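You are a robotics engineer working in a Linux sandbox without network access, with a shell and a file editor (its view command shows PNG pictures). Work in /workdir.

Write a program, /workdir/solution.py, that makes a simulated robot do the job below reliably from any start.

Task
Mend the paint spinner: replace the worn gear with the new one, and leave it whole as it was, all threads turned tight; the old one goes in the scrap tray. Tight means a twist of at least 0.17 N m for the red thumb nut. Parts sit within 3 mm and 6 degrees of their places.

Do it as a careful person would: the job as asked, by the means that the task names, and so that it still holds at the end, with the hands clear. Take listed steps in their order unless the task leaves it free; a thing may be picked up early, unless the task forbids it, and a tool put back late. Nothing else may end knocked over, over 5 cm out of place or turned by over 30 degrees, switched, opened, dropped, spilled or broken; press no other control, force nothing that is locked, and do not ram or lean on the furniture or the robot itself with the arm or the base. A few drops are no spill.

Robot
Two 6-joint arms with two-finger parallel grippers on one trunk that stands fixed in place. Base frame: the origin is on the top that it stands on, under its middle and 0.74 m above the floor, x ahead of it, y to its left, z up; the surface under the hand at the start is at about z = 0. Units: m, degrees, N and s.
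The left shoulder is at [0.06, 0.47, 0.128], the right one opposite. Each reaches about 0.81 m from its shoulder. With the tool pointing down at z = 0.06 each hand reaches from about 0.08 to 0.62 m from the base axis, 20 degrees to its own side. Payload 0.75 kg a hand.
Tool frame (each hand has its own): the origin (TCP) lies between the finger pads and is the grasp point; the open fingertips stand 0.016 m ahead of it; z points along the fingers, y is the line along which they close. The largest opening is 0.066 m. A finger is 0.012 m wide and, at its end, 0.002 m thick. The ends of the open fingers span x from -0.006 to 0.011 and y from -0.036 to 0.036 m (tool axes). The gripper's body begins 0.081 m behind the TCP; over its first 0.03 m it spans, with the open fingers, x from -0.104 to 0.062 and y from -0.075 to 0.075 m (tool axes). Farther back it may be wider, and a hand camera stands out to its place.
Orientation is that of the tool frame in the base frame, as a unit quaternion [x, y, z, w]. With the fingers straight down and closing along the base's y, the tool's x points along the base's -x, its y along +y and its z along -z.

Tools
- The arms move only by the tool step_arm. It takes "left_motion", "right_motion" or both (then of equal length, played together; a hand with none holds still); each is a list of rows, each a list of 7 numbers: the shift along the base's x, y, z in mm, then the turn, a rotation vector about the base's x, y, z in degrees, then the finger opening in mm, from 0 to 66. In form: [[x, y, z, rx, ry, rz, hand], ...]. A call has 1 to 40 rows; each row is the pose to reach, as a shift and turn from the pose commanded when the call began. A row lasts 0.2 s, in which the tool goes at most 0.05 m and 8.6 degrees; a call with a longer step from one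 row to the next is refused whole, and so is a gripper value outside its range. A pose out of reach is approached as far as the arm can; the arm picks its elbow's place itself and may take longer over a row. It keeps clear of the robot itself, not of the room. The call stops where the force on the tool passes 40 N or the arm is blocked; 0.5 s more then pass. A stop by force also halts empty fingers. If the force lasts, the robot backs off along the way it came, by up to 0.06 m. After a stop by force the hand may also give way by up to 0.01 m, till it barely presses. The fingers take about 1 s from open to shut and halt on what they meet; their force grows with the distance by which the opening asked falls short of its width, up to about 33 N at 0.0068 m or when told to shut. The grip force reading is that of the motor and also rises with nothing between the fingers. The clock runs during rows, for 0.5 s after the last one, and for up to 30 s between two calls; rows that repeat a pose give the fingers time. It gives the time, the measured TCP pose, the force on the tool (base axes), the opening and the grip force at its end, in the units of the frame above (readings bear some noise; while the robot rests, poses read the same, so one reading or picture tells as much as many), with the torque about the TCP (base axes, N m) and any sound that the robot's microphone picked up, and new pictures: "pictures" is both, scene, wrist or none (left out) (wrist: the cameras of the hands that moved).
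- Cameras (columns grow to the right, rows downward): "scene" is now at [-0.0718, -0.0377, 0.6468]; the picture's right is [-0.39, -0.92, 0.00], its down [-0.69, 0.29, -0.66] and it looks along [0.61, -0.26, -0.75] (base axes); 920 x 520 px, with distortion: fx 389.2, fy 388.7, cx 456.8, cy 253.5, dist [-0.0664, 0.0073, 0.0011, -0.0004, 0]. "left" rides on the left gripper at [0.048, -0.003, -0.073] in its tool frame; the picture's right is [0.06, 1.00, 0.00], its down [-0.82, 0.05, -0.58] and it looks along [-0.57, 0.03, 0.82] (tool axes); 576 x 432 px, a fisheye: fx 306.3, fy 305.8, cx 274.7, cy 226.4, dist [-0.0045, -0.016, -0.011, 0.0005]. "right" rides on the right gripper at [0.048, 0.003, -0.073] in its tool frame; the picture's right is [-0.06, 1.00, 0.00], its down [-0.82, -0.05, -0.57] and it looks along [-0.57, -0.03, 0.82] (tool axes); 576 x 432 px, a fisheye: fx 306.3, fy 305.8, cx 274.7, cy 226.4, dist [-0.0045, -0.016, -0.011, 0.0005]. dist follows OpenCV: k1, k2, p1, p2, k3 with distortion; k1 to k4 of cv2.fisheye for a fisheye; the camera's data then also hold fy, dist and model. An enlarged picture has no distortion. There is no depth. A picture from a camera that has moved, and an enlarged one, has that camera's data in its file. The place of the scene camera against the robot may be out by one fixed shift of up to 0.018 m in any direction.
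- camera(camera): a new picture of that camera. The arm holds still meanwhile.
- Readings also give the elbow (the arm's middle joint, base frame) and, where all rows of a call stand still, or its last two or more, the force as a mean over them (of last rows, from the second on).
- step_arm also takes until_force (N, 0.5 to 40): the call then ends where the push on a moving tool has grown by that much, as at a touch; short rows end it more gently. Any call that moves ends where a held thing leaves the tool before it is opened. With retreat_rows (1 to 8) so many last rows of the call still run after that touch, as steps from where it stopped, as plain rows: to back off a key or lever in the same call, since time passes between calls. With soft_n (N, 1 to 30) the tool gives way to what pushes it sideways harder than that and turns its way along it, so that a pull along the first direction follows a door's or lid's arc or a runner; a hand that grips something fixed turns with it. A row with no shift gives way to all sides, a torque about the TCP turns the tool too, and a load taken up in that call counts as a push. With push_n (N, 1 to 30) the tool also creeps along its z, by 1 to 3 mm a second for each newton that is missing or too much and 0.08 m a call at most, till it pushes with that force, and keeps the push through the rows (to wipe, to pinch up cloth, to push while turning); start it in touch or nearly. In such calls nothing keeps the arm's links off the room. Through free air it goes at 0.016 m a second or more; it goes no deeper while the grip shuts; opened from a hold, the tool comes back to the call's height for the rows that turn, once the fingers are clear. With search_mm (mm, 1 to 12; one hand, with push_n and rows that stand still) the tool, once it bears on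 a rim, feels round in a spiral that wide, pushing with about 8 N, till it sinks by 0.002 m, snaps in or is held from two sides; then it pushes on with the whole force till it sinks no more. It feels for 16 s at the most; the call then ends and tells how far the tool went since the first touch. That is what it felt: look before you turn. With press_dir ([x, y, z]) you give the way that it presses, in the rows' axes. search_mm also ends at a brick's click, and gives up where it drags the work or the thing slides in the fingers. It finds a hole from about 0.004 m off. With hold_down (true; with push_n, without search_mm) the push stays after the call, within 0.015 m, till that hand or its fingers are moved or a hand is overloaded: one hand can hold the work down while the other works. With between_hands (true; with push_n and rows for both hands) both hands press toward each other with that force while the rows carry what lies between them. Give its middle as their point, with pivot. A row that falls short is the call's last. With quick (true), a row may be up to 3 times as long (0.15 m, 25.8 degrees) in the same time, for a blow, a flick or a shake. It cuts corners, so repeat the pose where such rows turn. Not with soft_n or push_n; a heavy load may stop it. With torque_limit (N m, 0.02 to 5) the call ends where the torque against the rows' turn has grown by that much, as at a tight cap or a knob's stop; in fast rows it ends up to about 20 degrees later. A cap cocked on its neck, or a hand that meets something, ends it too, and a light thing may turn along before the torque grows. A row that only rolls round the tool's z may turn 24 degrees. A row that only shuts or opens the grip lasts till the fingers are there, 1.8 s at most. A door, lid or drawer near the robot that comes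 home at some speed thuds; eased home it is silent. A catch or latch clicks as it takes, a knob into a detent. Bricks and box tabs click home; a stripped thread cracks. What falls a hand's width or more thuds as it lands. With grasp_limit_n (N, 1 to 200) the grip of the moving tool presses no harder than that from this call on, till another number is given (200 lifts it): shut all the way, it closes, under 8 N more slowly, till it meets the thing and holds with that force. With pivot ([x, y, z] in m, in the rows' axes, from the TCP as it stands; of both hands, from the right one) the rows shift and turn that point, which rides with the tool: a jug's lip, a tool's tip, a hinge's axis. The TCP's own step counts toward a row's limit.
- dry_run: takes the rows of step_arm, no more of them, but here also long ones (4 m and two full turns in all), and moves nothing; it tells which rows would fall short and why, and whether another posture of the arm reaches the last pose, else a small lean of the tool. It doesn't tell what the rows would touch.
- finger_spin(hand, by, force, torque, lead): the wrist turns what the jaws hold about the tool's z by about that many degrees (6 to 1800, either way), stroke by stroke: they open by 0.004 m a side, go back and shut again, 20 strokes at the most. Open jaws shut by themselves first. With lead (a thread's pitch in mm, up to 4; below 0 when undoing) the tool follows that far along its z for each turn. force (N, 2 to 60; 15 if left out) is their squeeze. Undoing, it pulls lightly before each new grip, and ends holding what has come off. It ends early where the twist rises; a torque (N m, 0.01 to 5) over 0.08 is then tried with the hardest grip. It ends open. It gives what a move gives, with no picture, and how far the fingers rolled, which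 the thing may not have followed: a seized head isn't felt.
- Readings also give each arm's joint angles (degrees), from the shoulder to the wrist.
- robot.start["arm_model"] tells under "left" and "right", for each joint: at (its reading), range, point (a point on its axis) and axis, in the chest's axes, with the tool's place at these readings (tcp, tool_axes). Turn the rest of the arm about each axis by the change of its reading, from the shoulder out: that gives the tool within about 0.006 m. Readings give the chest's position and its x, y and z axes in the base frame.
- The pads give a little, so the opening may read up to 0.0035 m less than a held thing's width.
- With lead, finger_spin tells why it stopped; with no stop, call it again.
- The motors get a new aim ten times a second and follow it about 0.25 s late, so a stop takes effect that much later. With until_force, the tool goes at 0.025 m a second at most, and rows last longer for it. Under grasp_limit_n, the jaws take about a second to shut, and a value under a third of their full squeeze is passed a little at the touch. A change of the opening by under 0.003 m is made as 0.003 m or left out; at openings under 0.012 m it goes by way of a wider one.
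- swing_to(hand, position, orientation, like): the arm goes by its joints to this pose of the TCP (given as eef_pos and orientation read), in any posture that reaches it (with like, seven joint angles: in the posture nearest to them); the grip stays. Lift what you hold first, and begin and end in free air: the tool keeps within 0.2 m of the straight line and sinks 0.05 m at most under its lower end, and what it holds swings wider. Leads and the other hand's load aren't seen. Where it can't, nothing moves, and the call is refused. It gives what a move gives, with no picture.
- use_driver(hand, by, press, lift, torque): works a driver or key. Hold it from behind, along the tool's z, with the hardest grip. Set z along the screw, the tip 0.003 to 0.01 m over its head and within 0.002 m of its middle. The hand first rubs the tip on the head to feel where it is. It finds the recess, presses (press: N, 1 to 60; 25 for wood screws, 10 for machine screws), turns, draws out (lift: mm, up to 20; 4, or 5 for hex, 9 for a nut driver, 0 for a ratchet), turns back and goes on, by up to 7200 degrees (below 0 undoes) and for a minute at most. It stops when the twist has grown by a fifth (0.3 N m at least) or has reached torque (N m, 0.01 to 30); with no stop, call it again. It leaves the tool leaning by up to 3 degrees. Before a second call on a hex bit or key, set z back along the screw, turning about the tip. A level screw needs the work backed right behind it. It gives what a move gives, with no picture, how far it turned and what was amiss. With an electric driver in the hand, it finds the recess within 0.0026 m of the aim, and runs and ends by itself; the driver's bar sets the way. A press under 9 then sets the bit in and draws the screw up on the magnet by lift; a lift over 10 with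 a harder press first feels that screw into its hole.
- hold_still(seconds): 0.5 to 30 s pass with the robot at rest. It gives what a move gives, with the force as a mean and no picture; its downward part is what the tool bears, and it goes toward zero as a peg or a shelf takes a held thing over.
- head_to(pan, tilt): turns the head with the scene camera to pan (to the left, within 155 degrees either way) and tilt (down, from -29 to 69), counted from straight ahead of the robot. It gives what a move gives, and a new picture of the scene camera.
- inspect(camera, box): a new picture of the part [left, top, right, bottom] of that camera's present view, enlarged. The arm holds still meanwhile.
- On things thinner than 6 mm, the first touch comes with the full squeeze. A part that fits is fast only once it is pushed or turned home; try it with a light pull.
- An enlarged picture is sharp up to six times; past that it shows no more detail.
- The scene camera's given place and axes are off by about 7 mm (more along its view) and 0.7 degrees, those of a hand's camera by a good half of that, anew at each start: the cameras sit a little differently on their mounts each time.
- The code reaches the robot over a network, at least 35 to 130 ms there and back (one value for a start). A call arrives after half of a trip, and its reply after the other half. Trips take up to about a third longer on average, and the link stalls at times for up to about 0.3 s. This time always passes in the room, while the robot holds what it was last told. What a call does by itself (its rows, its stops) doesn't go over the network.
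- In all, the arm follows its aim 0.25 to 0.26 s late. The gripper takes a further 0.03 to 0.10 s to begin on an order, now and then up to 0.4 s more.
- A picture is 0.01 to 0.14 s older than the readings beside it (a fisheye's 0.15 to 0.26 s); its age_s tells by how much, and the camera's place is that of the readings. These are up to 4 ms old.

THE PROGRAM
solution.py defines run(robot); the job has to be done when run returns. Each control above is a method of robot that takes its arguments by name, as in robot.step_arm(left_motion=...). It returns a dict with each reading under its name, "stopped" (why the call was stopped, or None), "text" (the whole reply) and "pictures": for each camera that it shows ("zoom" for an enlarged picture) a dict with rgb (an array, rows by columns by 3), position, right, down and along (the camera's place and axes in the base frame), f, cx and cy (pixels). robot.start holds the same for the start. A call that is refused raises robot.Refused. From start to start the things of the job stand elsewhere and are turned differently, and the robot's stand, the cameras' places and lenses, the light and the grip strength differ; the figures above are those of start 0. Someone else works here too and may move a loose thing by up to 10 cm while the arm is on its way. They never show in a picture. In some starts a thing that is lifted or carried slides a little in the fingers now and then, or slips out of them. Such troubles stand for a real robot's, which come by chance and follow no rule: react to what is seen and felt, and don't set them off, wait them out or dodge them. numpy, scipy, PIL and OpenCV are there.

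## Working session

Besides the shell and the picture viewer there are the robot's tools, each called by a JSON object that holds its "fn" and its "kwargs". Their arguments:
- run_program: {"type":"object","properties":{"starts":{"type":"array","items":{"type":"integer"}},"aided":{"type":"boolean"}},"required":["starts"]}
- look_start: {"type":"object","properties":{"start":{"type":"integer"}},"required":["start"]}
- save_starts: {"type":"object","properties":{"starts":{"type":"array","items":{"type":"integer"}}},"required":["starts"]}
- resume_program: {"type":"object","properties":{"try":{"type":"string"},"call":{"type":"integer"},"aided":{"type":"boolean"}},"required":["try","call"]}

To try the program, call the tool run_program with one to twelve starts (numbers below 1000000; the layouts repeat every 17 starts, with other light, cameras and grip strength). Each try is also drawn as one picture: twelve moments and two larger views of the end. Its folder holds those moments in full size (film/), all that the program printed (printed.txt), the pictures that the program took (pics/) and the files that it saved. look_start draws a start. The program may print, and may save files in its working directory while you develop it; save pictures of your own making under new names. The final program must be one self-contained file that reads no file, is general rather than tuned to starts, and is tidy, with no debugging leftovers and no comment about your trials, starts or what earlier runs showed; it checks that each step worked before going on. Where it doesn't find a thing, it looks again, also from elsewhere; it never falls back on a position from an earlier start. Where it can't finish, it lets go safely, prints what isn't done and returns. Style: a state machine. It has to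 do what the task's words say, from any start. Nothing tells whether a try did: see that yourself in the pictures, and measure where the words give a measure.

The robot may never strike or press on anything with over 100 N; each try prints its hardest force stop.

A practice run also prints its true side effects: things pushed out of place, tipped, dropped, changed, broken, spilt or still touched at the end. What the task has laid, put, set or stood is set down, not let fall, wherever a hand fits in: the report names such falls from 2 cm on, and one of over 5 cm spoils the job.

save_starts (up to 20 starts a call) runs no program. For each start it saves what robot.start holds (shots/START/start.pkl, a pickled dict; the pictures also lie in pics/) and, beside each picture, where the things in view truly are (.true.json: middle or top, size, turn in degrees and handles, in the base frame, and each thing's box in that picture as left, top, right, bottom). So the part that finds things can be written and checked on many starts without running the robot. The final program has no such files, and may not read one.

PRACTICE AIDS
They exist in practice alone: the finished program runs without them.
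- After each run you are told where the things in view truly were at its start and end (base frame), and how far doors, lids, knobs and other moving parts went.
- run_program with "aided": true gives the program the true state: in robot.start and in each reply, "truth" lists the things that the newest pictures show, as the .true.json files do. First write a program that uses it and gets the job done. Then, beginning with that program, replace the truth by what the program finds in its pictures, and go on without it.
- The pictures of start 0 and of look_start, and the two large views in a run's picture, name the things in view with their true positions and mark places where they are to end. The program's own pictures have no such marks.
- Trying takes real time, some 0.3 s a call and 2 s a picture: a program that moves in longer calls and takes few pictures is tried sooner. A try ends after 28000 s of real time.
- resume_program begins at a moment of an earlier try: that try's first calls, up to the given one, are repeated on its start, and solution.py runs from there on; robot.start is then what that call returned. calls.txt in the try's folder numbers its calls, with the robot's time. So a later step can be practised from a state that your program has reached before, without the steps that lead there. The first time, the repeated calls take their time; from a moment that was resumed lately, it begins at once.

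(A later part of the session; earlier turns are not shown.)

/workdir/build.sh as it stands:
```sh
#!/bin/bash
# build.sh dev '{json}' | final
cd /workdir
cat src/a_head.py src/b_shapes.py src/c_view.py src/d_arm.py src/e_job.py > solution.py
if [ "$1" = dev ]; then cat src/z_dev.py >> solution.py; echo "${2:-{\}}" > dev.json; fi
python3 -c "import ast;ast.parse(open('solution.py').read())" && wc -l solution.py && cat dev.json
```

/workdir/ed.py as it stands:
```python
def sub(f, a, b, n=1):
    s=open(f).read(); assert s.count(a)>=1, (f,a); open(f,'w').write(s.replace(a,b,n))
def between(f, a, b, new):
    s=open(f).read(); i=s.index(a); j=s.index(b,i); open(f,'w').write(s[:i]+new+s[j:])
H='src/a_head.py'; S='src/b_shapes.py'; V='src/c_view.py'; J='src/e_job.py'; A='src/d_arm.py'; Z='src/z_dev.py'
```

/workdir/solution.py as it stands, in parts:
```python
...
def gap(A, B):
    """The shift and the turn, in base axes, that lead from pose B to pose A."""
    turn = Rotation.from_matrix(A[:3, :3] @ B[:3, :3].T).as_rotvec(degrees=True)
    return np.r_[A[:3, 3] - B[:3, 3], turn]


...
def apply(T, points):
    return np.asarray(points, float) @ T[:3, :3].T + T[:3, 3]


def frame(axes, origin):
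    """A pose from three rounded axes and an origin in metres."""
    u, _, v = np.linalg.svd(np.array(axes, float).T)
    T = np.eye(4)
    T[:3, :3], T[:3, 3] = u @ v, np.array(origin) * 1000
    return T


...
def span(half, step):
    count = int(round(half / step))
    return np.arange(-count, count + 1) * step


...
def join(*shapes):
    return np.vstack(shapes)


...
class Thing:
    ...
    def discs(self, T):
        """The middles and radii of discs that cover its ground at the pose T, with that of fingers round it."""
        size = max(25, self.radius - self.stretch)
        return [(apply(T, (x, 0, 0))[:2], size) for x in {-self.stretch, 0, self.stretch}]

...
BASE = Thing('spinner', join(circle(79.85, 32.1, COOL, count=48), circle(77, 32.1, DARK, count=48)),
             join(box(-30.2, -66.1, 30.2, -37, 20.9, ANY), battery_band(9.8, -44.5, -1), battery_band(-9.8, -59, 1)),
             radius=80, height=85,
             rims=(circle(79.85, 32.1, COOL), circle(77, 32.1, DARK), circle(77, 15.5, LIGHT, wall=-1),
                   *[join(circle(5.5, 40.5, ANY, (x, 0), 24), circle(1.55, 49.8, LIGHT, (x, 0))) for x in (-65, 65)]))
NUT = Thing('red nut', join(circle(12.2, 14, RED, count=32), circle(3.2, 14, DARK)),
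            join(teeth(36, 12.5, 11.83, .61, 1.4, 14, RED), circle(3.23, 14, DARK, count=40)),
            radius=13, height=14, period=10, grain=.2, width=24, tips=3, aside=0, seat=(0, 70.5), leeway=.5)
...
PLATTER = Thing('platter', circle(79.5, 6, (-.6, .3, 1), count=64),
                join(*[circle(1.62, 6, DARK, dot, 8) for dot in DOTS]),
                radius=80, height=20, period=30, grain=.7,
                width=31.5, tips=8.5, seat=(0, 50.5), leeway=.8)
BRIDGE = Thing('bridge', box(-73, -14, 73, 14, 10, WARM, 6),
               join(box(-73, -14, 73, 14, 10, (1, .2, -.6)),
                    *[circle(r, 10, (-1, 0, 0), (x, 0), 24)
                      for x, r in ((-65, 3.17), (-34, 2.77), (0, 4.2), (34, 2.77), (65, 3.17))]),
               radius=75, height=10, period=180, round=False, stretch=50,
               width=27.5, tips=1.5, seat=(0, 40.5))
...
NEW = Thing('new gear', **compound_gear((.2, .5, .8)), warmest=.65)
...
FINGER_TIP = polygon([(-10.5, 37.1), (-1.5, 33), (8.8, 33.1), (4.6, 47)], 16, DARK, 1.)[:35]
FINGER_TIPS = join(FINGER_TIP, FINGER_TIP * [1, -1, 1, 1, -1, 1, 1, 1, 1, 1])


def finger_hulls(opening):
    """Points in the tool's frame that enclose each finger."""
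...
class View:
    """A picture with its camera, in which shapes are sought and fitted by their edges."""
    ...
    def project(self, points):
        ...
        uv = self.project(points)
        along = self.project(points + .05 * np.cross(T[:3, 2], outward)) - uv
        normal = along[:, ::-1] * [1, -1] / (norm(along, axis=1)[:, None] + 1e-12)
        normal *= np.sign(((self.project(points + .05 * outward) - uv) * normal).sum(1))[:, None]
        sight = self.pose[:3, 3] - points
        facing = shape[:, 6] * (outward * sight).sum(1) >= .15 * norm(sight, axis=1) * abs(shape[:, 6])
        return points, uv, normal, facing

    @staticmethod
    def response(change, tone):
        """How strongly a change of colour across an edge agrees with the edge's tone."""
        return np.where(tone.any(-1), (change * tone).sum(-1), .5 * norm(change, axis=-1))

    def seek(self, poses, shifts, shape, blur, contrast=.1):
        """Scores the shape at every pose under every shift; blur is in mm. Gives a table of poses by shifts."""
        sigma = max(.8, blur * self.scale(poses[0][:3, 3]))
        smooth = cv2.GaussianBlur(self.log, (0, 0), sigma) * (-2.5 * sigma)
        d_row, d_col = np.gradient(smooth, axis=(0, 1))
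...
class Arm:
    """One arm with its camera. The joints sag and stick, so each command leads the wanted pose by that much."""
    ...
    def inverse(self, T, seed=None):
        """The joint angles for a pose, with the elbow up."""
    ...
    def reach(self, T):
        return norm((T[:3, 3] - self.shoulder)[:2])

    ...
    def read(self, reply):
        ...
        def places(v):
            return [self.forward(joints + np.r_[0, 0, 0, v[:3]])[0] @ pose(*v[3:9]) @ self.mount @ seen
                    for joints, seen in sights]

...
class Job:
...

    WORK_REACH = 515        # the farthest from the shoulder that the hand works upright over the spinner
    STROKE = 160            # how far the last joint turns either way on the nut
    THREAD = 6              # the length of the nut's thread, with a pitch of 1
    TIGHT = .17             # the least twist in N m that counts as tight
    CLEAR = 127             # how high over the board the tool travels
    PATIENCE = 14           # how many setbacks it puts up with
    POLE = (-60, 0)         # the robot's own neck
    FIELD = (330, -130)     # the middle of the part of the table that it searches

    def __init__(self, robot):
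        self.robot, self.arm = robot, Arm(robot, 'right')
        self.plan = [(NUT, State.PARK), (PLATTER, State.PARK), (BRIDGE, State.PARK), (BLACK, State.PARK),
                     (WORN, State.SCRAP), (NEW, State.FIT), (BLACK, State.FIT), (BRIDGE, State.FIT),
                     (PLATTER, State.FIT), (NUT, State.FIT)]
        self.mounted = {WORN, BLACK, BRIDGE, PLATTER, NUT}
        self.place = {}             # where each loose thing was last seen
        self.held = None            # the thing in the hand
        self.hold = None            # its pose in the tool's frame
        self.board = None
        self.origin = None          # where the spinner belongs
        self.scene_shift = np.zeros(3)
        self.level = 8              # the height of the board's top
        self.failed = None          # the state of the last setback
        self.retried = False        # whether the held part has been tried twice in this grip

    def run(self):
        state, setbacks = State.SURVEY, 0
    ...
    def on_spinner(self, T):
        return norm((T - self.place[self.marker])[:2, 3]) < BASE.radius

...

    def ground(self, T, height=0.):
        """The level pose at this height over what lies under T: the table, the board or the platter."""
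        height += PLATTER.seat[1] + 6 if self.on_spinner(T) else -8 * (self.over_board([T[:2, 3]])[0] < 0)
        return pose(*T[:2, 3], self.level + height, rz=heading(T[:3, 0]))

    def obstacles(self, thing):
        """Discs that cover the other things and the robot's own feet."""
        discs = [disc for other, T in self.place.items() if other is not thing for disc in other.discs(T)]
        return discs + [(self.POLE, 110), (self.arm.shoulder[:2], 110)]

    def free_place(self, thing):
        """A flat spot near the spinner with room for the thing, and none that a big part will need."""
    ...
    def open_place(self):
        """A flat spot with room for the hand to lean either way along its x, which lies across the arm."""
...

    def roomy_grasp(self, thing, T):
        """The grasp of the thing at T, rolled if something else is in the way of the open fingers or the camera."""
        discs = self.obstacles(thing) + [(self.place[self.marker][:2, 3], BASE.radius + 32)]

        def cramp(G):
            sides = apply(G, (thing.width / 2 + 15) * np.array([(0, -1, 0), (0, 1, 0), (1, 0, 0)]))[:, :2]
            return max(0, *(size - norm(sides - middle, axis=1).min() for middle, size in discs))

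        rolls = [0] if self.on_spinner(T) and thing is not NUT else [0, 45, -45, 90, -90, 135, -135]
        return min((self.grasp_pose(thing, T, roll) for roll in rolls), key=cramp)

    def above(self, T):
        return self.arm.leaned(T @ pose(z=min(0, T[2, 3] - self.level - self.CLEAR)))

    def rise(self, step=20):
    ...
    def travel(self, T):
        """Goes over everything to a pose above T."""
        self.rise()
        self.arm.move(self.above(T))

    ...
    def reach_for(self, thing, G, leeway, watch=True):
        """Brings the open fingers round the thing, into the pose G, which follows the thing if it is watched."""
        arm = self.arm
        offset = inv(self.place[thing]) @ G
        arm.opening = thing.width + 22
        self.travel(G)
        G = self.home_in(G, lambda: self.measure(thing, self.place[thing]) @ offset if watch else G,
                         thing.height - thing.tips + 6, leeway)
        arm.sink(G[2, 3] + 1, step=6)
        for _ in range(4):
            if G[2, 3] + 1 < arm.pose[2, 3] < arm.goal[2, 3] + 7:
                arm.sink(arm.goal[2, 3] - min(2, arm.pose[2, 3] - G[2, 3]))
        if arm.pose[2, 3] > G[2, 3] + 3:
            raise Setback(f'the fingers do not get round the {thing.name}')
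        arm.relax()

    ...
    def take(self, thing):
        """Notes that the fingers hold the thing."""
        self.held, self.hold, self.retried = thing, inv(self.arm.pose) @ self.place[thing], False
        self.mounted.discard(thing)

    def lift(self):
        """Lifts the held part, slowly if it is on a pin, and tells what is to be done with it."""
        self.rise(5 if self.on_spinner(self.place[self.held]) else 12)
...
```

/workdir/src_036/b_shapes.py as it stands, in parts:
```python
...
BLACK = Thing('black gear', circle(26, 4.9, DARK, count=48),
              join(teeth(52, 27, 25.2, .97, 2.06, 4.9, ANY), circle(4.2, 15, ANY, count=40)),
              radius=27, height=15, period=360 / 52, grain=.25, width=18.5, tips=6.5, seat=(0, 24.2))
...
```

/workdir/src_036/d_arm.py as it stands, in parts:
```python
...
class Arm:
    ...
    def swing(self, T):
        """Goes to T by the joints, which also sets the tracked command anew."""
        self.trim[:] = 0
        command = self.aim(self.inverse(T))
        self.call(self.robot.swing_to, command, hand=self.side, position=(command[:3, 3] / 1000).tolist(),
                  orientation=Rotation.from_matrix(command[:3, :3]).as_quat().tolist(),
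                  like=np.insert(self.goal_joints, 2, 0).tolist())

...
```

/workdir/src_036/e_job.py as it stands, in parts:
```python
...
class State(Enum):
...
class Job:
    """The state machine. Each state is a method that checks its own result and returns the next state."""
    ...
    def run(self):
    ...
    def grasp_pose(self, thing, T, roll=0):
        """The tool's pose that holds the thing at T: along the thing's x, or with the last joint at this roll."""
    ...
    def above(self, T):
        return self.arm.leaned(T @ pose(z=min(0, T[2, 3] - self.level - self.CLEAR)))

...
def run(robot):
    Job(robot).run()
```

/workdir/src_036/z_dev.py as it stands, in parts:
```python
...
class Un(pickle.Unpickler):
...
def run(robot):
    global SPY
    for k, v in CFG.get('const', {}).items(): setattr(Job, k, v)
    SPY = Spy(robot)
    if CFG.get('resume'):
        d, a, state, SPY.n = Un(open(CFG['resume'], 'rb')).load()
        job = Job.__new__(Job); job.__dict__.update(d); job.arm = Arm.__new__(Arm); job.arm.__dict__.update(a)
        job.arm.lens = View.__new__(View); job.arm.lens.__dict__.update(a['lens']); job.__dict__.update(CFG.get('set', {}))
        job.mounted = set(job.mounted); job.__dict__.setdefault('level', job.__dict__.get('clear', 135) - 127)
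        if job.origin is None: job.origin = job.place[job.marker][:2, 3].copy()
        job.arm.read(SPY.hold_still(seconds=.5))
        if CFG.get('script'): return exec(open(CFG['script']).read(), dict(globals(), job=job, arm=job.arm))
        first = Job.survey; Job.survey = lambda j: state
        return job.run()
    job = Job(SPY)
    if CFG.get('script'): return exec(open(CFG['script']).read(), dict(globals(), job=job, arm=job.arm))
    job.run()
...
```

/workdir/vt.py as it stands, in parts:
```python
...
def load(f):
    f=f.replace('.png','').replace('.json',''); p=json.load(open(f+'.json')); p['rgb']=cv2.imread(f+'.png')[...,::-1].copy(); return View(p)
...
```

```bash
cd /workdir && ./build.sh dev '{"const":{"PATIENCE":1},"stop":["PICK",3]}'
```

```text
1439 solution.py
{"const":{"PATIENCE":1},"stop":["PICK",3]}
```

{"fn": "run_program", "kwargs": {"starts": [103], "aided": true}}

```text
start 103: the program ran to its end; ended at 432 s after 281 calls; force stops 0; side effects: none; picture: runs/037_start103/film.png
truly, at the start (base frame, m): paint spinner base middle [0.408, -0.03, 0.049], turned -80.0 degrees; new gear middle [0.396, -0.226, 0.019], turned -151.0 degrees; grey platter middle [0.408, -0.03, 0.068], turned -80.0 degrees; red thumb nut middle [0.408, -0.03, 0.085], turned -80.0 degrees; spinner scrap top [0.371, -0.323, 0.012], turned -90.0 degrees; scrap tray middle [0.371, -0.323, 0.021], turned -90.0 degrees; brown work board middle [0.353, -0.048, 0.004], turned -90.0 degrees; leaflet middle [0.629, -0.127, 0.133], turned -91.0 degrees
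truly, at the end (base frame, m): paint spinner base middle [0.367, -0.084, 0.049], turned -80.0 degrees; new gear middle [0.373, -0.118, 0.036], turned -91.0 degrees; black gear middle [0.367, -0.084, 0.04], turned 7.0 degrees; orange gear bridge middle [0.234, -0.199, 0.013], turned -90.0 degrees; grey platter middle [0.093, -0.178, 0.01], turned -30.0 degrees; red thumb nut middle [0.235, -0.017, 0.015], turned -154.0 degrees; worn gear middle [0.371, -0.322, 0.023], turned -174.0 degrees; spinner scrap top [0.372, -0.323, 0.012], turned -90.0 degrees; brown work board middle [0.353, -0.048, 0.004], turned -90.0 degrees; leaflet middle [0.629, -0.127, 0.133], turned -91.0 degrees; scrap tray middle [0.372, -0.323, 0.021], turned -90.0 degrees
1 F [1.3, 0.2, -0.3] q7 0.0 tw -0.02
[261 409s]     move [ 343.8 -479.5  133.5] e [-0.91 -0.08 -0.75  0.04 -0.    0.11] w 19.1 F [-3.9, -0.1, -1.3]
[262 409s]   see black gear m 0.88 [ 341.3 -479.3  110.4] tilt [-0.1  0. ] yaw -90.2 d [ 0.6  1.6 -0.1] 0.4s
[262 409s]   hold [ 2.6  0.  23.1] tilt [ 0.1 -0.3] yaw -1.9
[262 409s] STATE FIT black gear real 1084
[263 414s]     move [360.5 -82.8 133.3] e [-2.18 -0.34 -0.94  0.06  0.29  0.04] w 19.1 F [-5.6, -5.6, -2.7]
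[264 414s]   see black gear m 0.83 [360.6 -85.3 110.3] tilt [ 0.5 -0.3] yaw -80.4 d [-0.  -0.1  0.1] 0.4s
[264 414s]   hold [ 2.7  0.  23. ] tilt [ 0.1 -0.1] yaw -1.9
[265 414s]   see spinner m 0.81 [362.9 -85.1   6.9] tilt [-0.  -0.2] yaw -80.5 d [ 0.3 -0.7 -0.2] 0.3s
[266 418s]     settle [363.5 -83.  118.2] e [ 0.8  -0.35 -1.75  0.12  0.02 -0.04] w 19.1 F [3.3, 4.0, 0.7]
[267 418s]   see black gear m 0.83 [364.  -85.2  95.2] tilt [-0.6 -1.2] yaw -80.5 d [-0.   0.   0.1] 0.4s
[267 418s]   hold [ 2.7  0.  22.9] tilt [ 0.  -0.1] yaw -1.9
[268 418s]   see spinner m 0.78 [362.9 -85.1   7.1] tilt [-0.  -0.1] yaw -80.5 d [ 0.  -0.1  0.2] 0.3s
[269 420s]     press [362.6 -83.6 104.5] e [ 0.2  -0.6  -0.64 -0.1  -0.06  0.04] w 19.1 F [-4.1, -5.6, -0.1]
[270 420s]   see black gear m 0.84 [362.7 -86.4  81.6] tilt [0.3 0.3] yaw -80.5 d [ 0.  0. -0.] 0.3s
[270 420s]   hold [ 2.6  0.  22.9] tilt [-0.1 -0.2] yaw -1.9
[271 422s]     press [363.  -82.2  93.5] e [ 0.39  0.4  -0.96  0.09  0.4  -0.16] w 19.1 F [1.8, 1.6, 3.0]
[272 423s]     press [363.  -82.4  83.3] e [ 0.39  0.19 -0.19  0.01  0.32 -0.07] w 19.1 F [1.2, 0.9, 2.8]
[273 424s]     press [362.7 -82.2  72.8] e [ 0.17  0.38 -0.59 -0.07  0.4  -0.14] w 19.1 F [0.1, 0.2, 2.8]
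[274 425s]     press [362.7 -82.4  62. ] e [ 0.16  0.17 -0.71  0.01  0.33 -0.13] w 19.1 F [0.7, 0.6, 3.0]
[275 427s]     press [362.8 -82.5  54.6] e [ 0.24  0.06  2.51 -0.07  0.41 -0.13] w 19.1 F [1.3, 1.0, 9.2]
[276 427s]     press [362.8 -82.5  54.4] e [ 0.24  0.06  5.13 -0.07  0.41 -0.13] w 19.1 F [0.3, 1.0, 13.8]
[278 429s]     grip [361.8 -82.3  54.7] e [-1.    0.2   0.31 -0.01  0.16  0.  ] w 41.0 F [0.8, 2.1, -2.1] q7 -45.8 tw -0.01
[279 431s]     move [361.1 -82.9 135.1] e [-1.74 -0.44  0.85  0.56 -0.07  0.09] w 41.0 F [1.2, 2.7, 0.6]
[280 431s]   see spinner m 0.80 [362.8 -85.    7. ] tilt [ 0.  -0.2] yaw -80.5 d [-0.   0.1 -0.1] 0.3s
[281 431s]   see black gear m 0.78 [362.6 -85.1  31.3] tilt [-0.2 -0.1] yaw -80.7 d [-0.3 -0.1  0.1] 0.4s
[281 431s] STATE PICK bridge real 1146
```

```bash
cd /workdir && grep -E "STATE (RETRIEVE|RECOVER)|^[A-Z]|see black" runs/037_start103/printed.txt | cut -c1-130 | sed -n 1,16p; cat > s_again.py <<'EOF'
arm.swing(arm.goal)
Job.survey = lambda j: State.RETRIEVE
job.run()
EOF
N=$(grep -m1 "STATE RETRIEVE" runs/037_start103/printed.txt | sed 's/^\[\([0-9]*\).*/\1/'); ./build.sh dev "{\"resume\":\"/workdir/runs/037_start103/ck0$N.pkl\",\"script\":\"/workdir/s_again.py\",\"const\":{\"PATIENCE\":0},\"stop\":[\"PICK\",3]}"
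```

```text
[157 234s]   see black gear m 0.75 [362.7 -85.   31.6] tilt [0.1 0.1] yaw -78.1 d [-0.4 -0.1  0.5] 0.3s
[160 239s]   see black gear m 0.74 [362.6 -85.3  31.8] tilt [-0.1  0. ] yaw -78.2 d [-0.1 -0.3  0.2] 0.3s
[166 248s]   see black gear m 0.90 [362.4 -85.7 113.7] tilt [-0.1  0.1] yaw -79.1 d [ 0.1 -0.1  0. ] 0.3s
[168 253s]   see black gear m 0.87 [ 340.3 -478.5  111.7] tilt [ 0.1 -0.4] yaw -89.8 d [ 0.   0.1 -0.1] 0.3s
[176 262s]   see black gear m 0.79 [ 341.8 -478.9   -0.3] tilt [-0.1 -0.2] yaw -90.1 d [ 2.6  1.2 -0.4] 0.7s
[247 384s]   see black gear m 0.90 [ 342.  -479.4   -0.7] tilt [ 0.1 -0.2] yaw -90.1 d [ 0.3 -0.5 -0.3] 0.3s
[250 390s]   see black gear m 0.90 [ 341.3 -480.1    0.2] tilt [ 0.1 -0.2] yaw -90.2 d [-0.8 -0.7  0.9] 0.3s
[252 394s]   see black gear m 0.92 [ 341.6 -479.6    0.4] tilt [ 0.  -0.2] yaw -90.2 d [0.3 0.5 0.2] 0.4s
[254 397s]   see black gear m 0.92 [ 341.8 -479.8    0. ] tilt [-0.1 -0.2] yaw -90.2 d [ 0.1 -0.3 -0.4] 0.4s
[256 401s]   see black gear m 0.92 [ 341.7 -480.1    0.2] tilt [-0.  -0.1] yaw -90.2 d [-0.  -0.3  0.1] 0.4s
[262 409s]   see black gear m 0.88 [ 341.3 -479.3  110.4] tilt [-0.1  0. ] yaw -90.2 d [ 0.6  1.6 -0.1] 0.4s
[264 414s]   see black gear m 0.83 [360.6 -85.3 110.3] tilt [ 0.5 -0.3] yaw -80.4 d [-0.  -0.1  0.1] 0.4s
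[267 418s]   see black gear m 0.83 [364.  -85.2  95.2] tilt [-0.6 -1.2] yaw -80.5 d [-0.   0.   0.1] 0.4s
[270 420s]   see black gear m 0.84 [362.7 -86.4  81.6] tilt [0.3 0.3] yaw -80.5 d [ 0.  0. -0.] 0.3s
[281 431s]   see black gear m 0.78 [362.6 -85.1  31.3] tilt [-0.2 -0.1] yaw -80.7 d [-0.3 -0.1  0.1] 0.4s
1439 solution.py
{"resume":"/workdir/runs/037_start103/ck0.pkl","script":"/workdir/s_again.py","const":{"PATIENCE":0},"stop":["PICK",3]}
```

{"fn": "resume_program", "kwargs": {"try": "036_start103", "call": 258, "aided": true}}

```text
start 103: the program crashed; ended at 398 s after 0 calls; force stops 0; side effects: none; picture: runs/038_start103/film.png
truly, at the start (base frame, m): paint spinner base middle [0.408, -0.03, 0.049], turned -80.0 degrees; new gear middle [0.396, -0.226, 0.019], turned -151.0 degrees; grey platter middle [0.408, -0.03, 0.068], turned -80.0 degrees; red thumb nut middle [0.408, -0.03, 0.085], turned -80.0 degrees; spinner scrap top [0.371, -0.323, 0.012], turned -90.0 degrees; scrap tray middle [0.371, -0.323, 0.021], turned -90.0 degrees; brown work board middle [0.353, -0.048, 0.004], turned -90.0 degrees; leaflet middle [0.629, -0.127, 0.133], turned -91.0 degrees
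truly, at the end (base frame, m): paint spinner base middle [0.368, -0.084, 0.049], turned -80.0 degrees; new gear middle [0.373, -0.117, 0.036], turned -92.0 degrees; black gear middle [0.353, -0.566, 0.008], turned -92.0 degrees; orange gear bridge middle [0.235, -0.198, 0.013], turned -90.0 degrees; grey platter middle [0.095, -0.177, 0.01], turned -31.0 degrees; red thumb nut middle [0.235, -0.028, 0.015], turned -154.0 degrees; worn gear middle [0.372, -0.321, 0.023], turned -157.0 degrees; spinner scrap top [0.372, -0.323, 0.012], turned -90.0 degrees; scrap tray middle [0.372, -0.323, 0.021], turned -90.0 degrees; brown work board middle [0.353, -0.048, 0.004], turned -90.0 degrees
Traceback (most recent call last):
  File "solution.py", line 1404, in run
    d, a, state, SPY.n = Un(open(CFG['resume'], 'rb')).load()
                            ~~~~^^^^^^^^^^^^^^^^^^^^^
FileNotFoundError: [Errno 2] No such file or directory: '/workdir/runs/037_start103/ck0.pkl'
```

```bash
cd /workdir && N=$(grep "STATE PICK black" runs/037_start103/printed.txt | tail -1 | sed 's/^\[\([0-9]*\).*/\1/'); ls runs/037_start103/ck0$N.pkl; cat > s_again.py <<'EOF'
arm.swing(job.above(job.grasp_pose(BLACK, job.place[BLACK])))
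Job.survey = lambda j: State.RETRIEVE
job.run()
EOF
./build.sh dev "{\"resume\":\"/workdir/runs/037_start103/ck0$N.pkl\",\"script\":\"/workdir/s_again.py\",\"const\":{\"PATIENCE\":0},\"stop\":[\"PICK\",3]}"
```

```text
runs/037_start103/ck0243.pkl
1439 solution.py
{"resume":"/workdir/runs/037_start103/ck0243.pkl","script":"/workdir/s_again.py","const":{"PATIENCE":0},"stop":["PICK",3]}
```

{"fn": "resume_program", "kwargs": {"try": "036_start103", "call": 258, "aided": true}}

```text
start 103: the program ran to its end; ended at 510 s after 43 calls; force stops 0; side effects: none; picture: runs/039_start103/film.png
truly, at the start (base frame, m): paint spinner base middle [0.408, -0.03, 0.049], turned -80.0 degrees; new gear middle [0.396, -0.226, 0.019], turned -151.0 degrees; grey platter middle [0.408, -0.03, 0.068], turned -80.0 degrees; red thumb nut middle [0.408, -0.03, 0.085], turned -80.0 degrees; spinner scrap top [0.371, -0.323, 0.012], turned -90.0 degrees; scrap tray middle [0.371, -0.323, 0.021], turned -90.0 degrees; brown work board middle [0.353, -0.048, 0.004], turned -90.0 degrees; leaflet middle [0.629, -0.127, 0.133], turned -91.0 degrees
truly, at the end (base frame, m): paint spinner base middle [0.368, -0.084, 0.049], turned -80.0 degrees; new gear middle [0.373, -0.117, 0.036], turned -92.0 degrees; black gear middle [0.353, -0.566, 0.008], turned -92.0 degrees; orange gear bridge middle [0.235, -0.198, 0.013], turned -90.0 degrees; grey platter middle [0.095, -0.177, 0.01], turned -31.0 degrees; red thumb nut middle [0.235, -0.028, 0.015], turned -154.0 degrees; worn gear middle [0.372, -0.321, 0.023], turned -157.0 degrees; spinner scrap top [0.372, -0.323, 0.012], turned -90.0 degrees; scrap tray middle [0.372, -0.323, 0.021], turned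 -90.0 degrees; brown work board middle [0.353, -0.048, 0.004], turned -90.0 degrees
 w 40.3 F [-4.6, 8.3, -1.9]
[264 453s]     settle [ 354.3 -564.5   36.5] e [-0.18  4.01 -0.78  0.41  0.32  0.51] w 40.3 F [-0.7, 8.0, -5.2]
[265 457s]     settle [ 355.1 -564.8   36.5] e [ 0.62  3.8  -0.81  0.25  0.11  0.14] w 40.3 F [-3.5, 9.4, -1.0]
[266 460s]     settle [ 355.3 -564.9   36.5] e [ 0.82  3.71 -0.82  0.23 -0.    0.14] w 40.3 F [4.0, 8.0, -4.7]
[267 463s]     settle [ 354.8 -565.    36.6] e [ 0.32  3.59 -0.71  0.13  0.14  0.5 ] w 40.3 F [0.4, 10.1, -2.9]
[268 466s]     settle [ 354.8 -565.    36.6] e [ 0.32  3.59 -0.71  0.13  0.14  0.61] w 40.3 F [2.7, 10.4, -5.0]
[269 469s]     settle [ 354.5 -564.9   36.7] e [ 0.01  3.69 -0.59  0.15  0.25  0.72] w 40.3 F [-0.2, 11.4, -6.7]
[270 472s]     settle [ 354.9 -564.9   36.7] e [ 0.42  3.71 -0.62  0.23  0.    0.5 ] w 40.3 F [-2.8, 13.0, -4.9]
[271 476s]     settle [ 355.2 -565.2   36.6] e [ 0.71  3.37 -0.71  0.02  0.16  0.49] w 40.3 F [0.2, 14.1, -4.4]
[272 479s]     settle [ 354.7 -565.2   36.7] e [ 0.21  3.38 -0.61  0.02  0.16  0.72] w 40.3 F [-0.2, 12.8, -6.7]
[273 482s]     settle [ 354.8 -565.1   36.8] e [ 0.31  3.47 -0.51  0.01  0.16  0.72] w 40.3 F [-4.7, 12.4, -6.9]
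[274 485s]     settle [ 355.3 -565.1   36.9] e [ 0.82  3.49 -0.42  0.11  0.02  0.61] w 40.3 F [-4.1, 14.0, -7.7]
[275 488s]     settle [ 355.1 -565.1   37. ] e [ 0.62  3.49 -0.31  0.13  0.14  0.61] w 40.3 F [0.4, 11.2, -5.4]
[276 492s]     settle [ 355.1 -564.9   37.3] e [ 0.61  3.67 -0.01  0.01  0.16  0.49] w 40.3 F [-0.6, 10.6, -6.6]
[277 495s]     settle [ 355.6 -565.1   37.3] e [ 1.12  3.49  0.07  0.09 -0.09  0.27] w 40.3 F [-0.4, 11.2, -6.3]
[278 498s]     settle [ 355.5 -565.1   37.3] e [ 1.02  3.49  0.07  0.09 -0.09  0.27] w 40.3 F [0.1, 12.2, -4.8]
[279 501s]     settle [ 355.  -564.9   37.5] e [0.52 3.69 0.18 0.11 0.02 0.5 ] w 40.3 F [-2.9, 13.0, -6.7]
PICK: the hand does not come to rest on its mark
[279 501s] STATE GIVE_UP black gear real 140
[281 503s]     grip [ 355.1 -564.9   37.5] e [ 0.1 -0.   0.  -0.   0.  -0. ] w 62.3 F [-3.9, 12.1, -6.3] q7 -0.5 tw -0.36
[282 505s]     move [ 355.9 -566.6  133.2] e [ 0.92 -1.77 -1.02 -0.57 -0.12  0.69] w 62.3 F [2.3, 8.6, -6.8]
[285 508s]     grip [ 355.1 -564.9  133. ] e [-0.   -0.11  0.   -0.11  0.02 -0.12] w 66.1 F [-0.2, -1.2, -1.3] q7 -0.3 tw 0.06
[286 510s]     move [ 289.6 -460.2  230. ] e [-0.39 -0.3   0.02 -0.   -0.01  0.04] w 66.1 F [1.1, 0.8, 0.5]
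Not done: fit the black gear, fit the bridge, fit the platter, fit the red nut, tighten the nut, put the spinner back.
```

```bash
cd /workdir && cat > u3.py <<'EOF'
import glob,re,sys,types,pickle,numpy as np
import solution as S
from solution import *
S.SPY=None
rows={}
for d in sorted(glob.glob('runs/035_start*')+glob.glob('runs/027_start*')):
    st=int(d.split('start')[1]); L=open(d+'/printed.txt').read()
    n=re.findall(r'\[(\d+) \d+s\] STATE SCRAP',L)[0]
    j,a,state,_=Un(open(f'{d}/ck{int(n):04d}.pkl','rb')).load()
    rows[st%17]=' '.join(f"{t.name.split()[0]} {j['place'][t][:2,3].round().astype(int)}" for t in (NUT,PLATTER,BRIDGE,BLACK))
for k in sorted(rows): print(k,rows[k])
EOF
python u3.py; ls shots | tr '\n' ' '; ls runs/039_start103/pics | tr '\n' ' '
```

```text
0 red [ 430 -231] platter [  90 -181] bridge [ 429 -389] black [ 300 -430]
1 red [230 -22] platter [  90 -179] bridge [ 229 -199] black [ 360 -481]
2 red [ 220 -171] platter [  69 -189] bridge [ 410 -211] black [ 400 -361]
3 red [ 240 -171] platter [  90 -181] bridge [ 230 -311] black [ 310 -449]
4 red [ 431 -272] platter [  71 -189] bridge [ 221 -210] black [ 310 -250]
5 red [ 430 -171] platter [  60 -199] bridge [ 271 -209] black [ 221 -298]
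6 red [ 232 -251] platter [  81 -190] bridge [ 282 -160] black [ 301 -470]
7 red [ 308 -299] platter [  59 -197] bridge [ 401 -240] black [ 362 -380]
8 red [ 239 -172] platter [  91 -181] bridge [ 310 -491] black [ 411 -162]
9 red [ 309 -363] platter [  60 -199] bridge [ 409 -261] black [ 290 -481]
10 red [ 231 -301] platter [  71 -189] bridge [ 281 -210] black [ 390 -121]
11 red [ 229 -151] platter [  80 -192] bridge [ 430 -169] black [ 430 -322]
12 red [ 222 -161] platter [  71 -189] bridge [ 431 -171] black [ 249 -250]
14 red [ 230 -172] platter [  71 -190] bridge [ 443 -172] black [ 430 -390]
15 red [ 210 -258] platter [  50 -209] bridge [ 250 -170] black [ 430 -239]
16 red [ 230 -162] platter [  80 -192] bridge [ 290 -470] black [ 420 -150]
0 1 10 11 12 13 14 15 16 2 25 3 31 32 33 34 35 36 37 38 39 4 40 41 42 43 44 45 46 47 48 49 5 50 51 52 53 54 55 56 57 58 59 6 60 61 62 63 64 65 66 67 68 69 7 8 9 301_zoom.json 301_zoom.png 303_zoom.json 303_zoom.png 306_scene.json 306_scene.png 308_zoom.json 308_zoom.png 310_zoom.json 310_zoom.png 312_zoom.json 312_zoom.png 315_zoom.json 315_zoom.png 
```

View /workdir/runs/036_start103/film/08_900s.png

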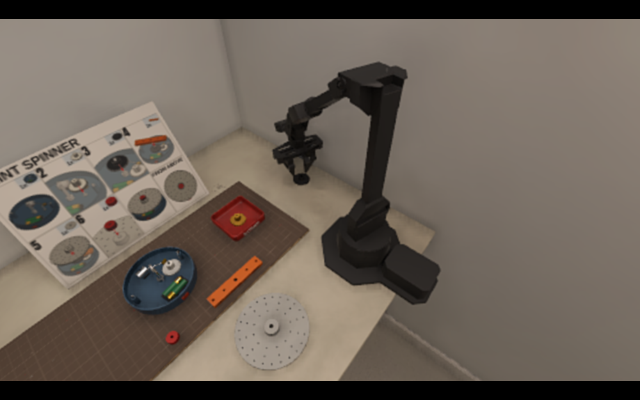

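```bash
cd /workdir && cat > u4.py <<'EOF'
import glob,re,sys,numpy as np
import solution as S
from solution import *
S.SPY=None
cks={}
for d in sorted(glob.glob('runs/027_start*')+glob.glob('runs/03[25]_start*')):
    st=int(d.split('start')[1]); L=open(d+'/printed.txt').read()
    n=re.findall(r'\[(\d+) \d+s\] STATE PARK',L)
    if n: cks[st%17]=f'{d}/ck{int(n[0]):04d}.pkl'
for lim in map(float,sys.argv[1:]):
    print('limit',lim)
    Job.over_table=staticmethod(lambda p:np.min([p[:,0]+70,500-p[:,0],p[:,1]+lim],0))
    for k in sorted(cks):
        j,a,state,_=Un(open(cks[k],'rb')).load()
        job=Job.__new__(Job); job.__dict__.update(j); job.arm=Arm.__new__(Arm); job.arm.__dict__.update(a); job.mounted=set(job.mounted); job.__dict__.setdefault('level',8)
        out=[]
        for t in (NUT,PLATTER,BRIDGE,BLACK):
            if t is PLATTER: job.place[BASE]=job.place[PLATTER].copy()
            job.mounted.discard(t)
            T=job.free_place(t); job.place[t]=T
            gapv=min(norm(m-c)-r-s for m,r in t.discs(T) for c,s in job.obstacles(t))
            out.append(f"{t.name.split()[0]} {T[:2,3].round().astype(int)} g{gapv:.0f}")
        print(k,'  '.join(out))
EOF
python u4.py 500
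```

```text
limit 500.0
0 red [ 430 -230] g44  platter [  90 -180] g44  bridge [ 300 -430] g45  black [ 430 -340] g40
1 red [230 -20] g42  platter [  90 -180] g44  bridge [ 240 -210] g37  black [160 -60] g29
2 red [ 220 -170] g39  platter [  70 -190] g40  bridge [ 410 -210] g47  black [ 400 -360] g45
3 red [ 240 -170] g40  platter [  90 -180] g44  bridge [ 230 -310] g40  black [150 -60] g27
4 red [ 430 -270] g40  platter [  70 -190] g40  bridge [ 220 -210] g41  black [ 310 -250] g35
5 red [ 430 -170] g40  platter [  60 -200] g43  bridge [ 270 -210] g43  black [ 220 -300] g37
6 red [ 230 -250] g46  platter [  80 -190] g46  bridge [ 280 -160] g40  black [ 380 -100] g26
7 red [ 310 -300] g40  platter [  60 -200] g43  bridge [ 400 -240] g41  black [ 360 -380] g42
8 red [ 240 -170] g40  platter [  90 -180] g44  bridge [160 -10] g34  black [ 410 -160] g43
9 red [ 310 -360] g42  platter [  60 -200] g43  bridge [ 410 -260] g41  black [140 -90] g29
10 red [ 230 -300] g45  platter [  70 -190] g40  bridge [ 270 -210] g40  black [ 390 -120] g27
11 red [ 220 -150] g35  platter [  80 -190] g41  bridge [ 430 -170] g46  black [ 420 -320] g42
12 red [ 220 -160] g40  platter [  70 -190] g40  bridge [ 430 -170] g45  black [ 250 -250] g42
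13 red [230 -20] g36  platter [  90 -180] g44  bridge [ 240 -210] g43  black [ 320 -210] g28
14 red [ 230 -170] g41  platter [  70 -190] g40  bridge [ 440 -170] g35  black [ 430 -390] g41
15 red [ 210 -260] g43  platter [  50 -210] g47  bridge [ 260 -170] g40  black [ 430 -240] g34
16 red [ 420 -150] g39  platter [  80 -190] g46  bridge [ 220 -200] g29  black [ 430 -380] g41
```

```bash
cd /workdir && cat > u5.py <<'EOF'
import pickle,cv2,numpy as np
from solution import View
tiles=[]
xs=np.arange(750,-100,-2.5); ys=np.arange(-500,-760,-2.5)
for s in range(40,70):
    try: st=pickle.load(open(f'shots/{s}/start.pkl','rb'))
    except Exception: continue
    v=View(st['pictures']['scene'])
    P=np.array([[(x,y,0) for y in ys] for x in xs],float); uv=v.project(P).astype(np.float32)
    im=cv2.remap(v.rgb[...,::-1].copy(),uv[...,0],uv[...,1],cv2.INTER_LINEAR)
    if (im.sum(2)>0).mean()<.8: continue
    im=np.clip(im*(150/np.median(im)),0,255).astype(np.uint8)
    for y in (-600,-650,-700): im[::6,int((-500-y)/2.5)]=(0,0,255) if y==-650 else (255,0,0)
    cv2.putText(im,str(s),(2,14),0,.5,(0,255,0)); tiles.append(im)
cv2.imwrite('wall.png',np.hstack(tiles[:13]))
EOF
python u5.py
```

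```text
(no output)
```

View /workdir/wall.png

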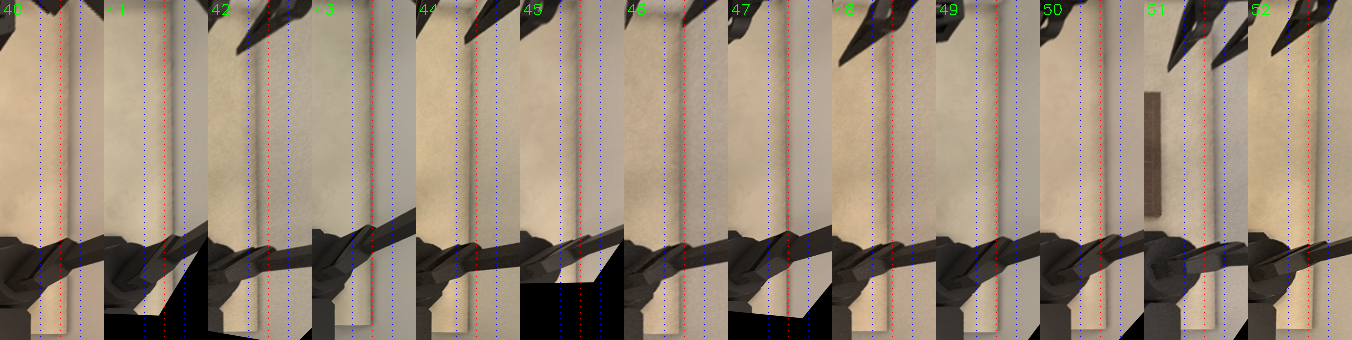

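```bash
cd /workdir && cat > e11.py <<'EOF'
from ed import *
sub(J, """    FIELD = (330, -130)""", """    WALL = -620             # the nearest that the wall on its right may be
    FIELD = (330, -130)""")
sub(J, """        self.retried = False        # whether the held part has been tried twice in this grip
""", """        self.retried = False        # whether the held part has been tried twice in this grip
        self.grasps = []            # the grasps that have been tried since a part was last taken
""")
between(J, """    @staticmethod
    def over_table(places):""", """    def ground(self""", '''    def over_table(self, places):
        """How far inside the part of the table that is well clear of walls and edges these places lie."""
        return np.min([places[:, 0] + 70, 500 - places[:, 0], places[:, 1] - self.WALL - 120], 0)

''')
between(J, """    def roomy_grasp(self""", """    def above(self""", '''    def roomy_grasp(self, thing, T):
        """The grasp of the thing at T, rolled if something is in the hand's way or the same grasp has failed."""
        discs = self.obstacles(thing) + [(self.place[self.marker][:2, 3], BASE.radius + 32)]

        def cramp(G):
            sides = apply(G, (thing.width / 2 + 15) * np.array([(0, -1, 0), (0, 1, 0), (1, 0, 0)]))[:, :2]
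            overlaps = [size - norm(sides - middle, axis=1).min() for middle, size in discs]
            failures = sum(norm(gap(G, tried)) < 25 for tried in self.grasps)
            return max(0, self.WALL - apply(G, HAND_BODY)[:, 1].min(), *overlaps) + 10 * failures

        rolls = [0] if self.on_spinner(T) and thing is not NUT else sorted(span(135, 15), key=abs)
        return min((self.grasp_pose(thing, T, roll) for roll in rolls), key=cramp)

''')
sub(J, """        arm.opening = thing.width + 22
        self.travel(G)
""", """        arm.opening = thing.width + 22
        self.grasps.append(G)
        self.travel(G)
""")
sub(J, """        self.mounted.discard(thing)

    def lift""", """        self.mounted.discard(thing)
        self.grasps.clear()

    def lift""")
sub(S, """FINGER_TIPS = join(FINGER_TIP, FINGER_TIP * [1, -1, 1, 1, -1, 1, 1, 1, 1, 1])
""", """FINGER_TIPS = join(FINGER_TIP, FINGER_TIP * [1, -1, 1, 1, -1, 1, 1, 1, 1, 1])
# The corners of the gripper's body, in the tool's frame.
HAND_BODY = list(product((-104, 70), (-75, 75), [-90]))
""")
sub(Z, "job.mounted = set(job.mounted);", "job.mounted = set(job.mounted); job.__dict__.setdefault('grasps', []);")
EOF
PYTHONPATH=. python e11.py; ./build.sh dev '{"resume":"/workdir/runs/037_start103/ck0243.pkl","script":"/workdir/s_again.py","const":{"PATIENCE":3},"stop":["PICK",3]}'; grep -n -A4 "def over_table" solution.py; grep -n -B1 -A3 "def ground" solution.py;  grep -c "def above" solution.py
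cat > u6.py <<'EOF'
import glob,re,sys,numpy as np
import solution as S
from solution import *
S.SPY=None
cks={}
for d in sorted(glob.glob('runs/027_start*')+glob.glob('runs/03[25]_start*')):
    st=int(d.split('start')[1]); L=open(d+'/printed.txt').read()
    n=re.findall(r'\[(\d+) \d+s\] STATE PARK',L)
    if n: cks[st%17]=f'{d}/ck{int(n[0]):04d}.pkl'
for k in sorted(cks):
    j,a,state,_=Un(open(cks[k],'rb')).load()
    job=Job.__new__(Job); job.__dict__.update(j); job.arm=Arm.__new__(Arm); job.arm.__dict__.update(a); job.mounted=set(job.mounted); job.__dict__.setdefault('level',8); job.grasps=[]
    out=[]; P=job.open_place(); sw=apply(P,[(x,0,0) for x in (-100,0,130)])[:,:2]
    out.append(f"open {P[:2,3].round().astype(int)} g{min(norm(sw-m,axis=1).min()-s for m,s in job.obstacles(NUT)):.0f}")
    for t in (NUT,PLATTER,BRIDGE,BLACK):
        if t is PLATTER: job.place[BASE]=job.place[PLATTER].copy()
        job.mounted.discard(t); job.place[t]=job.free_place(t)
    for t in (NEW,BLACK,BRIDGE,PLATTER,NUT):
        G=job.roomy_grasp(t,job.place[t]); out.append(f"{t.name.split()[0]} r{job.arm.reach(G):.0f} q{job.arm.inverse(G)[5]:.0f}")
    print(k,'  '.join(out))
EOF
python u6.py
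```

```text
1446 solution.py
{"resume":"/workdir/runs/037_start103/ck0243.pkl","script":"/workdir/s_again.py","const":{"PATIENCE":3},"stop":["PICK",3]}
1094:    def over_table(self, places):
1095-        """How far inside the part of the table that is well clear of walls and edges these places lie."""
1096-        return np.min([places[:, 0] + 70, 500 - places[:, 0], places[:, 1] - self.WALL - 120], 0)
1097-
1098-    def ground(self, T, height=0.):
1097-
1098:    def ground(self, T, height=0.):
1099-        """The level pose at this height over what lies under T: the table, the board or the platter."""
1100-        height += PLATTER.seat[1] + 6 if self.on_spinner(T) else -8 * (self.over_board([T[:2, 3]])[0] < 0)
1101-        return pose(*T[:2, 3], self.level + height, rz=heading(T[:3, 0]))
1
0 open [ 451 -387] g54  new r513 q-0  black r395 q-0  bridge r246 q9  platter r294 q-0  red r441 q-0
1 open [ 147 -204] g73  new r415 q-0  black r425 q-0  bridge r318 q-34  platter r294 q-0  red r481 q-0
2 open [ 425 -307] g74  new r564 q-0  black r360 q-0  bridge r438 q-53  platter r283 q-0  red r340 q-0
3 open [ 147 -204] g60  new r461 q-0  black r422 q-0  bridge r235 q-46  platter r294 q-0  red r350 q-0
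4 open [ 147 -204] g81  new r422 q-0  black r335 q-0  bridge r307 q-31  platter r283 q-0  red r421 q-0
5 open [ 147 -204] g73  new r406 q-0  black r236 q-0  bridge r336 q51  platter r272 q-0  red r476 q-0
6 open [ 147 -204] g68  new r465 q-0  black r491 q-30  bridge r382 q54  platter r283 q-0  red r278 q-0
7 open [ 425 -365] g75  new r503 q-0  black r316 q-0  bridge r412 q-56  platter r273 q-0  red r302 q-0
8 open [ 159 -166] g47  new r591 q-0  black r470 q-0  bridge r473 q-12  platter r294 q-0  red r350 q-0
9 open [ 425 -365] g66  new r453 q-0  black r391 q-0  bridge r410 q-59  platter r273 q-0  red r273 q-0
10 open [ 147 -204] g80  new r462 q-0  black r483 q-0  bridge r336 q51  platter r283 q-0  red r240 q-0
11 open [ 444 -299] g54  new r443 q-45  black r392 q-0  bridge r478 q-51  platter r283 q-0  red r358 q-0
12 open [ 147 -204] g73  new r355 q-0  black r293 q-0  bridge r478 q-51  platter r283 q-0  red r349 q-0
13 open [ 147 -204] g86  new r399 q-0  black r370 q-0  bridge r318 q-34  platter r294 q-0  red r481 q-0
14 open [ 452 -387] g58  new r411 q-0  black r381 q-0  bridge r485 q-51  platter r283 q-0  red r345 q-0
15 open [ 187 -155] g62  new r468 q-0  black r438 q-0  bridge r362 q56  platter r262 q-0  red r258 q-0
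16 open [ 159 -166] g44  new r419 q-0  black r384 q-0  bridge r316 q-30  platter r283 q-0  red r482 q-0
```

{"fn": "resume_program", "kwargs": {"try": "036_start103", "call": 258, "aided": true}}

```text
start 103: the program ran to its end; ended at 480 s after 46 calls; force stops 0; side effects: none; picture: runs/040_start103/film.png
truly, at the start (base frame, m): paint spinner base middle [0.408, -0.03, 0.049], turned -80.0 degrees; new gear middle [0.396, -0.226, 0.019], turned -151.0 degrees; grey platter middle [0.408, -0.03, 0.068], turned -80.0 degrees; red thumb nut middle [0.408, -0.03, 0.085], turned -80.0 degrees; spinner scrap top [0.371, -0.323, 0.012], turned -90.0 degrees; scrap tray middle [0.371, -0.323, 0.021], turned -90.0 degrees; brown work board middle [0.353, -0.048, 0.004], turned -90.0 degrees; leaflet middle [0.629, -0.127, 0.133], turned -91.0 degrees
truly, at the end (base frame, m): paint spinner base middle [0.368, -0.084, 0.049], turned -80.0 degrees; new gear middle [0.373, -0.117, 0.036], turned -92.0 degrees; black gear middle [0.368, -0.084, 0.04], turned -83.0 degrees; orange gear bridge middle [0.235, -0.198, 0.013], turned -90.0 degrees; grey platter middle [0.095, -0.177, 0.01], turned -31.0 degrees; red thumb nut middle [0.235, -0.028, 0.015], turned -154.0 degrees; worn gear middle [0.372, -0.321, 0.023], turned -157.0 degrees; spinner scrap top [0.372, -0.323, 0.012], turned -90.0 degrees; brown work board middle [0.353, -0.048, 0.004], turned -90.0 degrees; leaflet middle [0.629, -0.127, 0.133], turned -91.0 degrees; scrap tray middle [0.372, -0.323, 0.021], turned -90.0 degrees
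58s]     move [362.1 -83.5 135.1] e [-0.9  -1.38  0.9  -0.22 -0.01  0.26] w 19.1 F [-1.0, -1.2, -0.4]
[269 458s]   see black gear m 0.79 [362.5 -86.4 111.8] tilt [-0.1  0.1] yaw -80.1 d [-0.  -0.1  0.1] 0.3s
[269 458s]   hold [ 2.7  0.  23.4] tilt [-0.3 -0.1] yaw -2.9
[270 458s]   see spinner m 0.80 [362.7 -85.3   6.8] tilt [-0.  -0.2] yaw -80.4 d [-0.7 -0.3 -0.4] 0.3s
[271 462s]     settle [362.4 -83.6 119.3] e [-0.18 -1.   -0.99  0.09  0.11 -0.02] w 19.1 F [0.4, -0.5, -0.5]
[272 462s]   see black gear m 0.75 [362.9 -86.   95.9] tilt [-0.6 -1.1] yaw -80.4 d [0. 0. 0.] 0.3s
[272 462s]   hold [ 2.7  0.  23.4] tilt [-0.3 -0.3] yaw -3.0
[273 462s]   see spinner m 0.78 [363.1 -85.1   6.9] tilt [-0.1 -0.1] yaw -80.4 d [0.3 0.2 0.1] 0.3s
[274 466s]     settle [363.  -81.3 121.2] e [ 0.14  0.86  0.75  0.03  0.06 -0.03] w 19.1 F [3.0, 3.5, 0.5]
[275 466s]   see black gear m 0.75 [363.4 -83.8  97.8] tilt [-0.6 -0.8] yaw -80.4 d [-0.  0.  0.] 0.3s
[275 466s]   hold [ 2.7  0.  23.4] tilt [-0.3 -0.3] yaw -3.0
[276 466s]   see spinner m 0.79 [363.  -85.1   7.3] tilt [ 0.  -0.1] yaw -80.4 d [-0.1 -0.   0.4] 0.3s
[277 469s]     press [363.  -81.7 105.7] e [ 0.41  0.8  -0.06  0.04 -0.06 -0.02] w 19.1 F [-0.5, -1.6, 1.9]
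[278 469s]   see black gear m 0.80 [363.1 -84.8  82.5] tilt [0.5 0.7] yaw -80.4 d [-0.  -0.   0.1] 0.3s
[278 469s]   hold [ 2.8  0.  23.3] tilt [-0.2 -0.1] yaw -3.0
[279 470s]     press [362.9 -82.2  96.5] e [ 0.18  0.23  0.76  0.14 -0.05 -0.1 ] w 19.1 F [4.8, 7.2, -1.3]
[280 472s]     press [363.2 -82.3  85.1] e [ 0.46  0.12 -1.37 -0.03  0.11 -0.09] w 19.1 F [0.3, 0.0, 2.4]
[281 473s]     press [362.7 -82.9  74.1] e [-0.04 -0.49 -1.01  0.06  0.03 -0.08] w 19.1 F [1.3, 1.5, 3.4]
[282 474s]     press [362.7 -82.6  62.7] e [ 0.05 -0.21 -1.39 -0.02  0.11 -0.07] w 19.1 F [1.2, 0.0, 3.1]
[283 475s]     press [362.9 -82.5  54.7] e [ 0.24 -0.12  1.99  0.06  0.04 -0.15] w 19.1 F [4.2, 4.1, 10.3]
[284 476s]     press [362.9 -82.6  54.6] e [ 0.24 -0.23  4.9   0.06  0.04 -0.15] w 19.1 F [0.1, -0.9, 10.7]
[286 478s]     grip [362.7 -82.6  54.9] e [-0.2 -0.   0.3 -0.  -0.  -0. ] w 41.0 F [-0.5, 1.0, -1.6] q7 -44.6 tw -0.02
[287 480s]     move [362.5 -83.  136.5] e [-0.43 -0.45  2.29 -0.17 -0.02  0.16] w 41.0 F [-2.4, -2.5, -0.8]
[288 480s]   see spinner m 0.79 [363.2 -85.    7.2] tilt [-0.  -0.1] yaw -80.4 d [ 0.2  0.1 -0.1] 0.3s
[289 480s]   see black gear m 0.77 [363.3 -84.8  31.6] tilt [-0.2 -0. ] yaw -80.4 d [0.1 0.3 0.2] 0.4s
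[289 480s] STATE PICK bridge real 193
```

```bash
cd /workdir && cp -r src src_041 && ./build.sh dev '{}'
```

```text
1446 solution.py
{}
```

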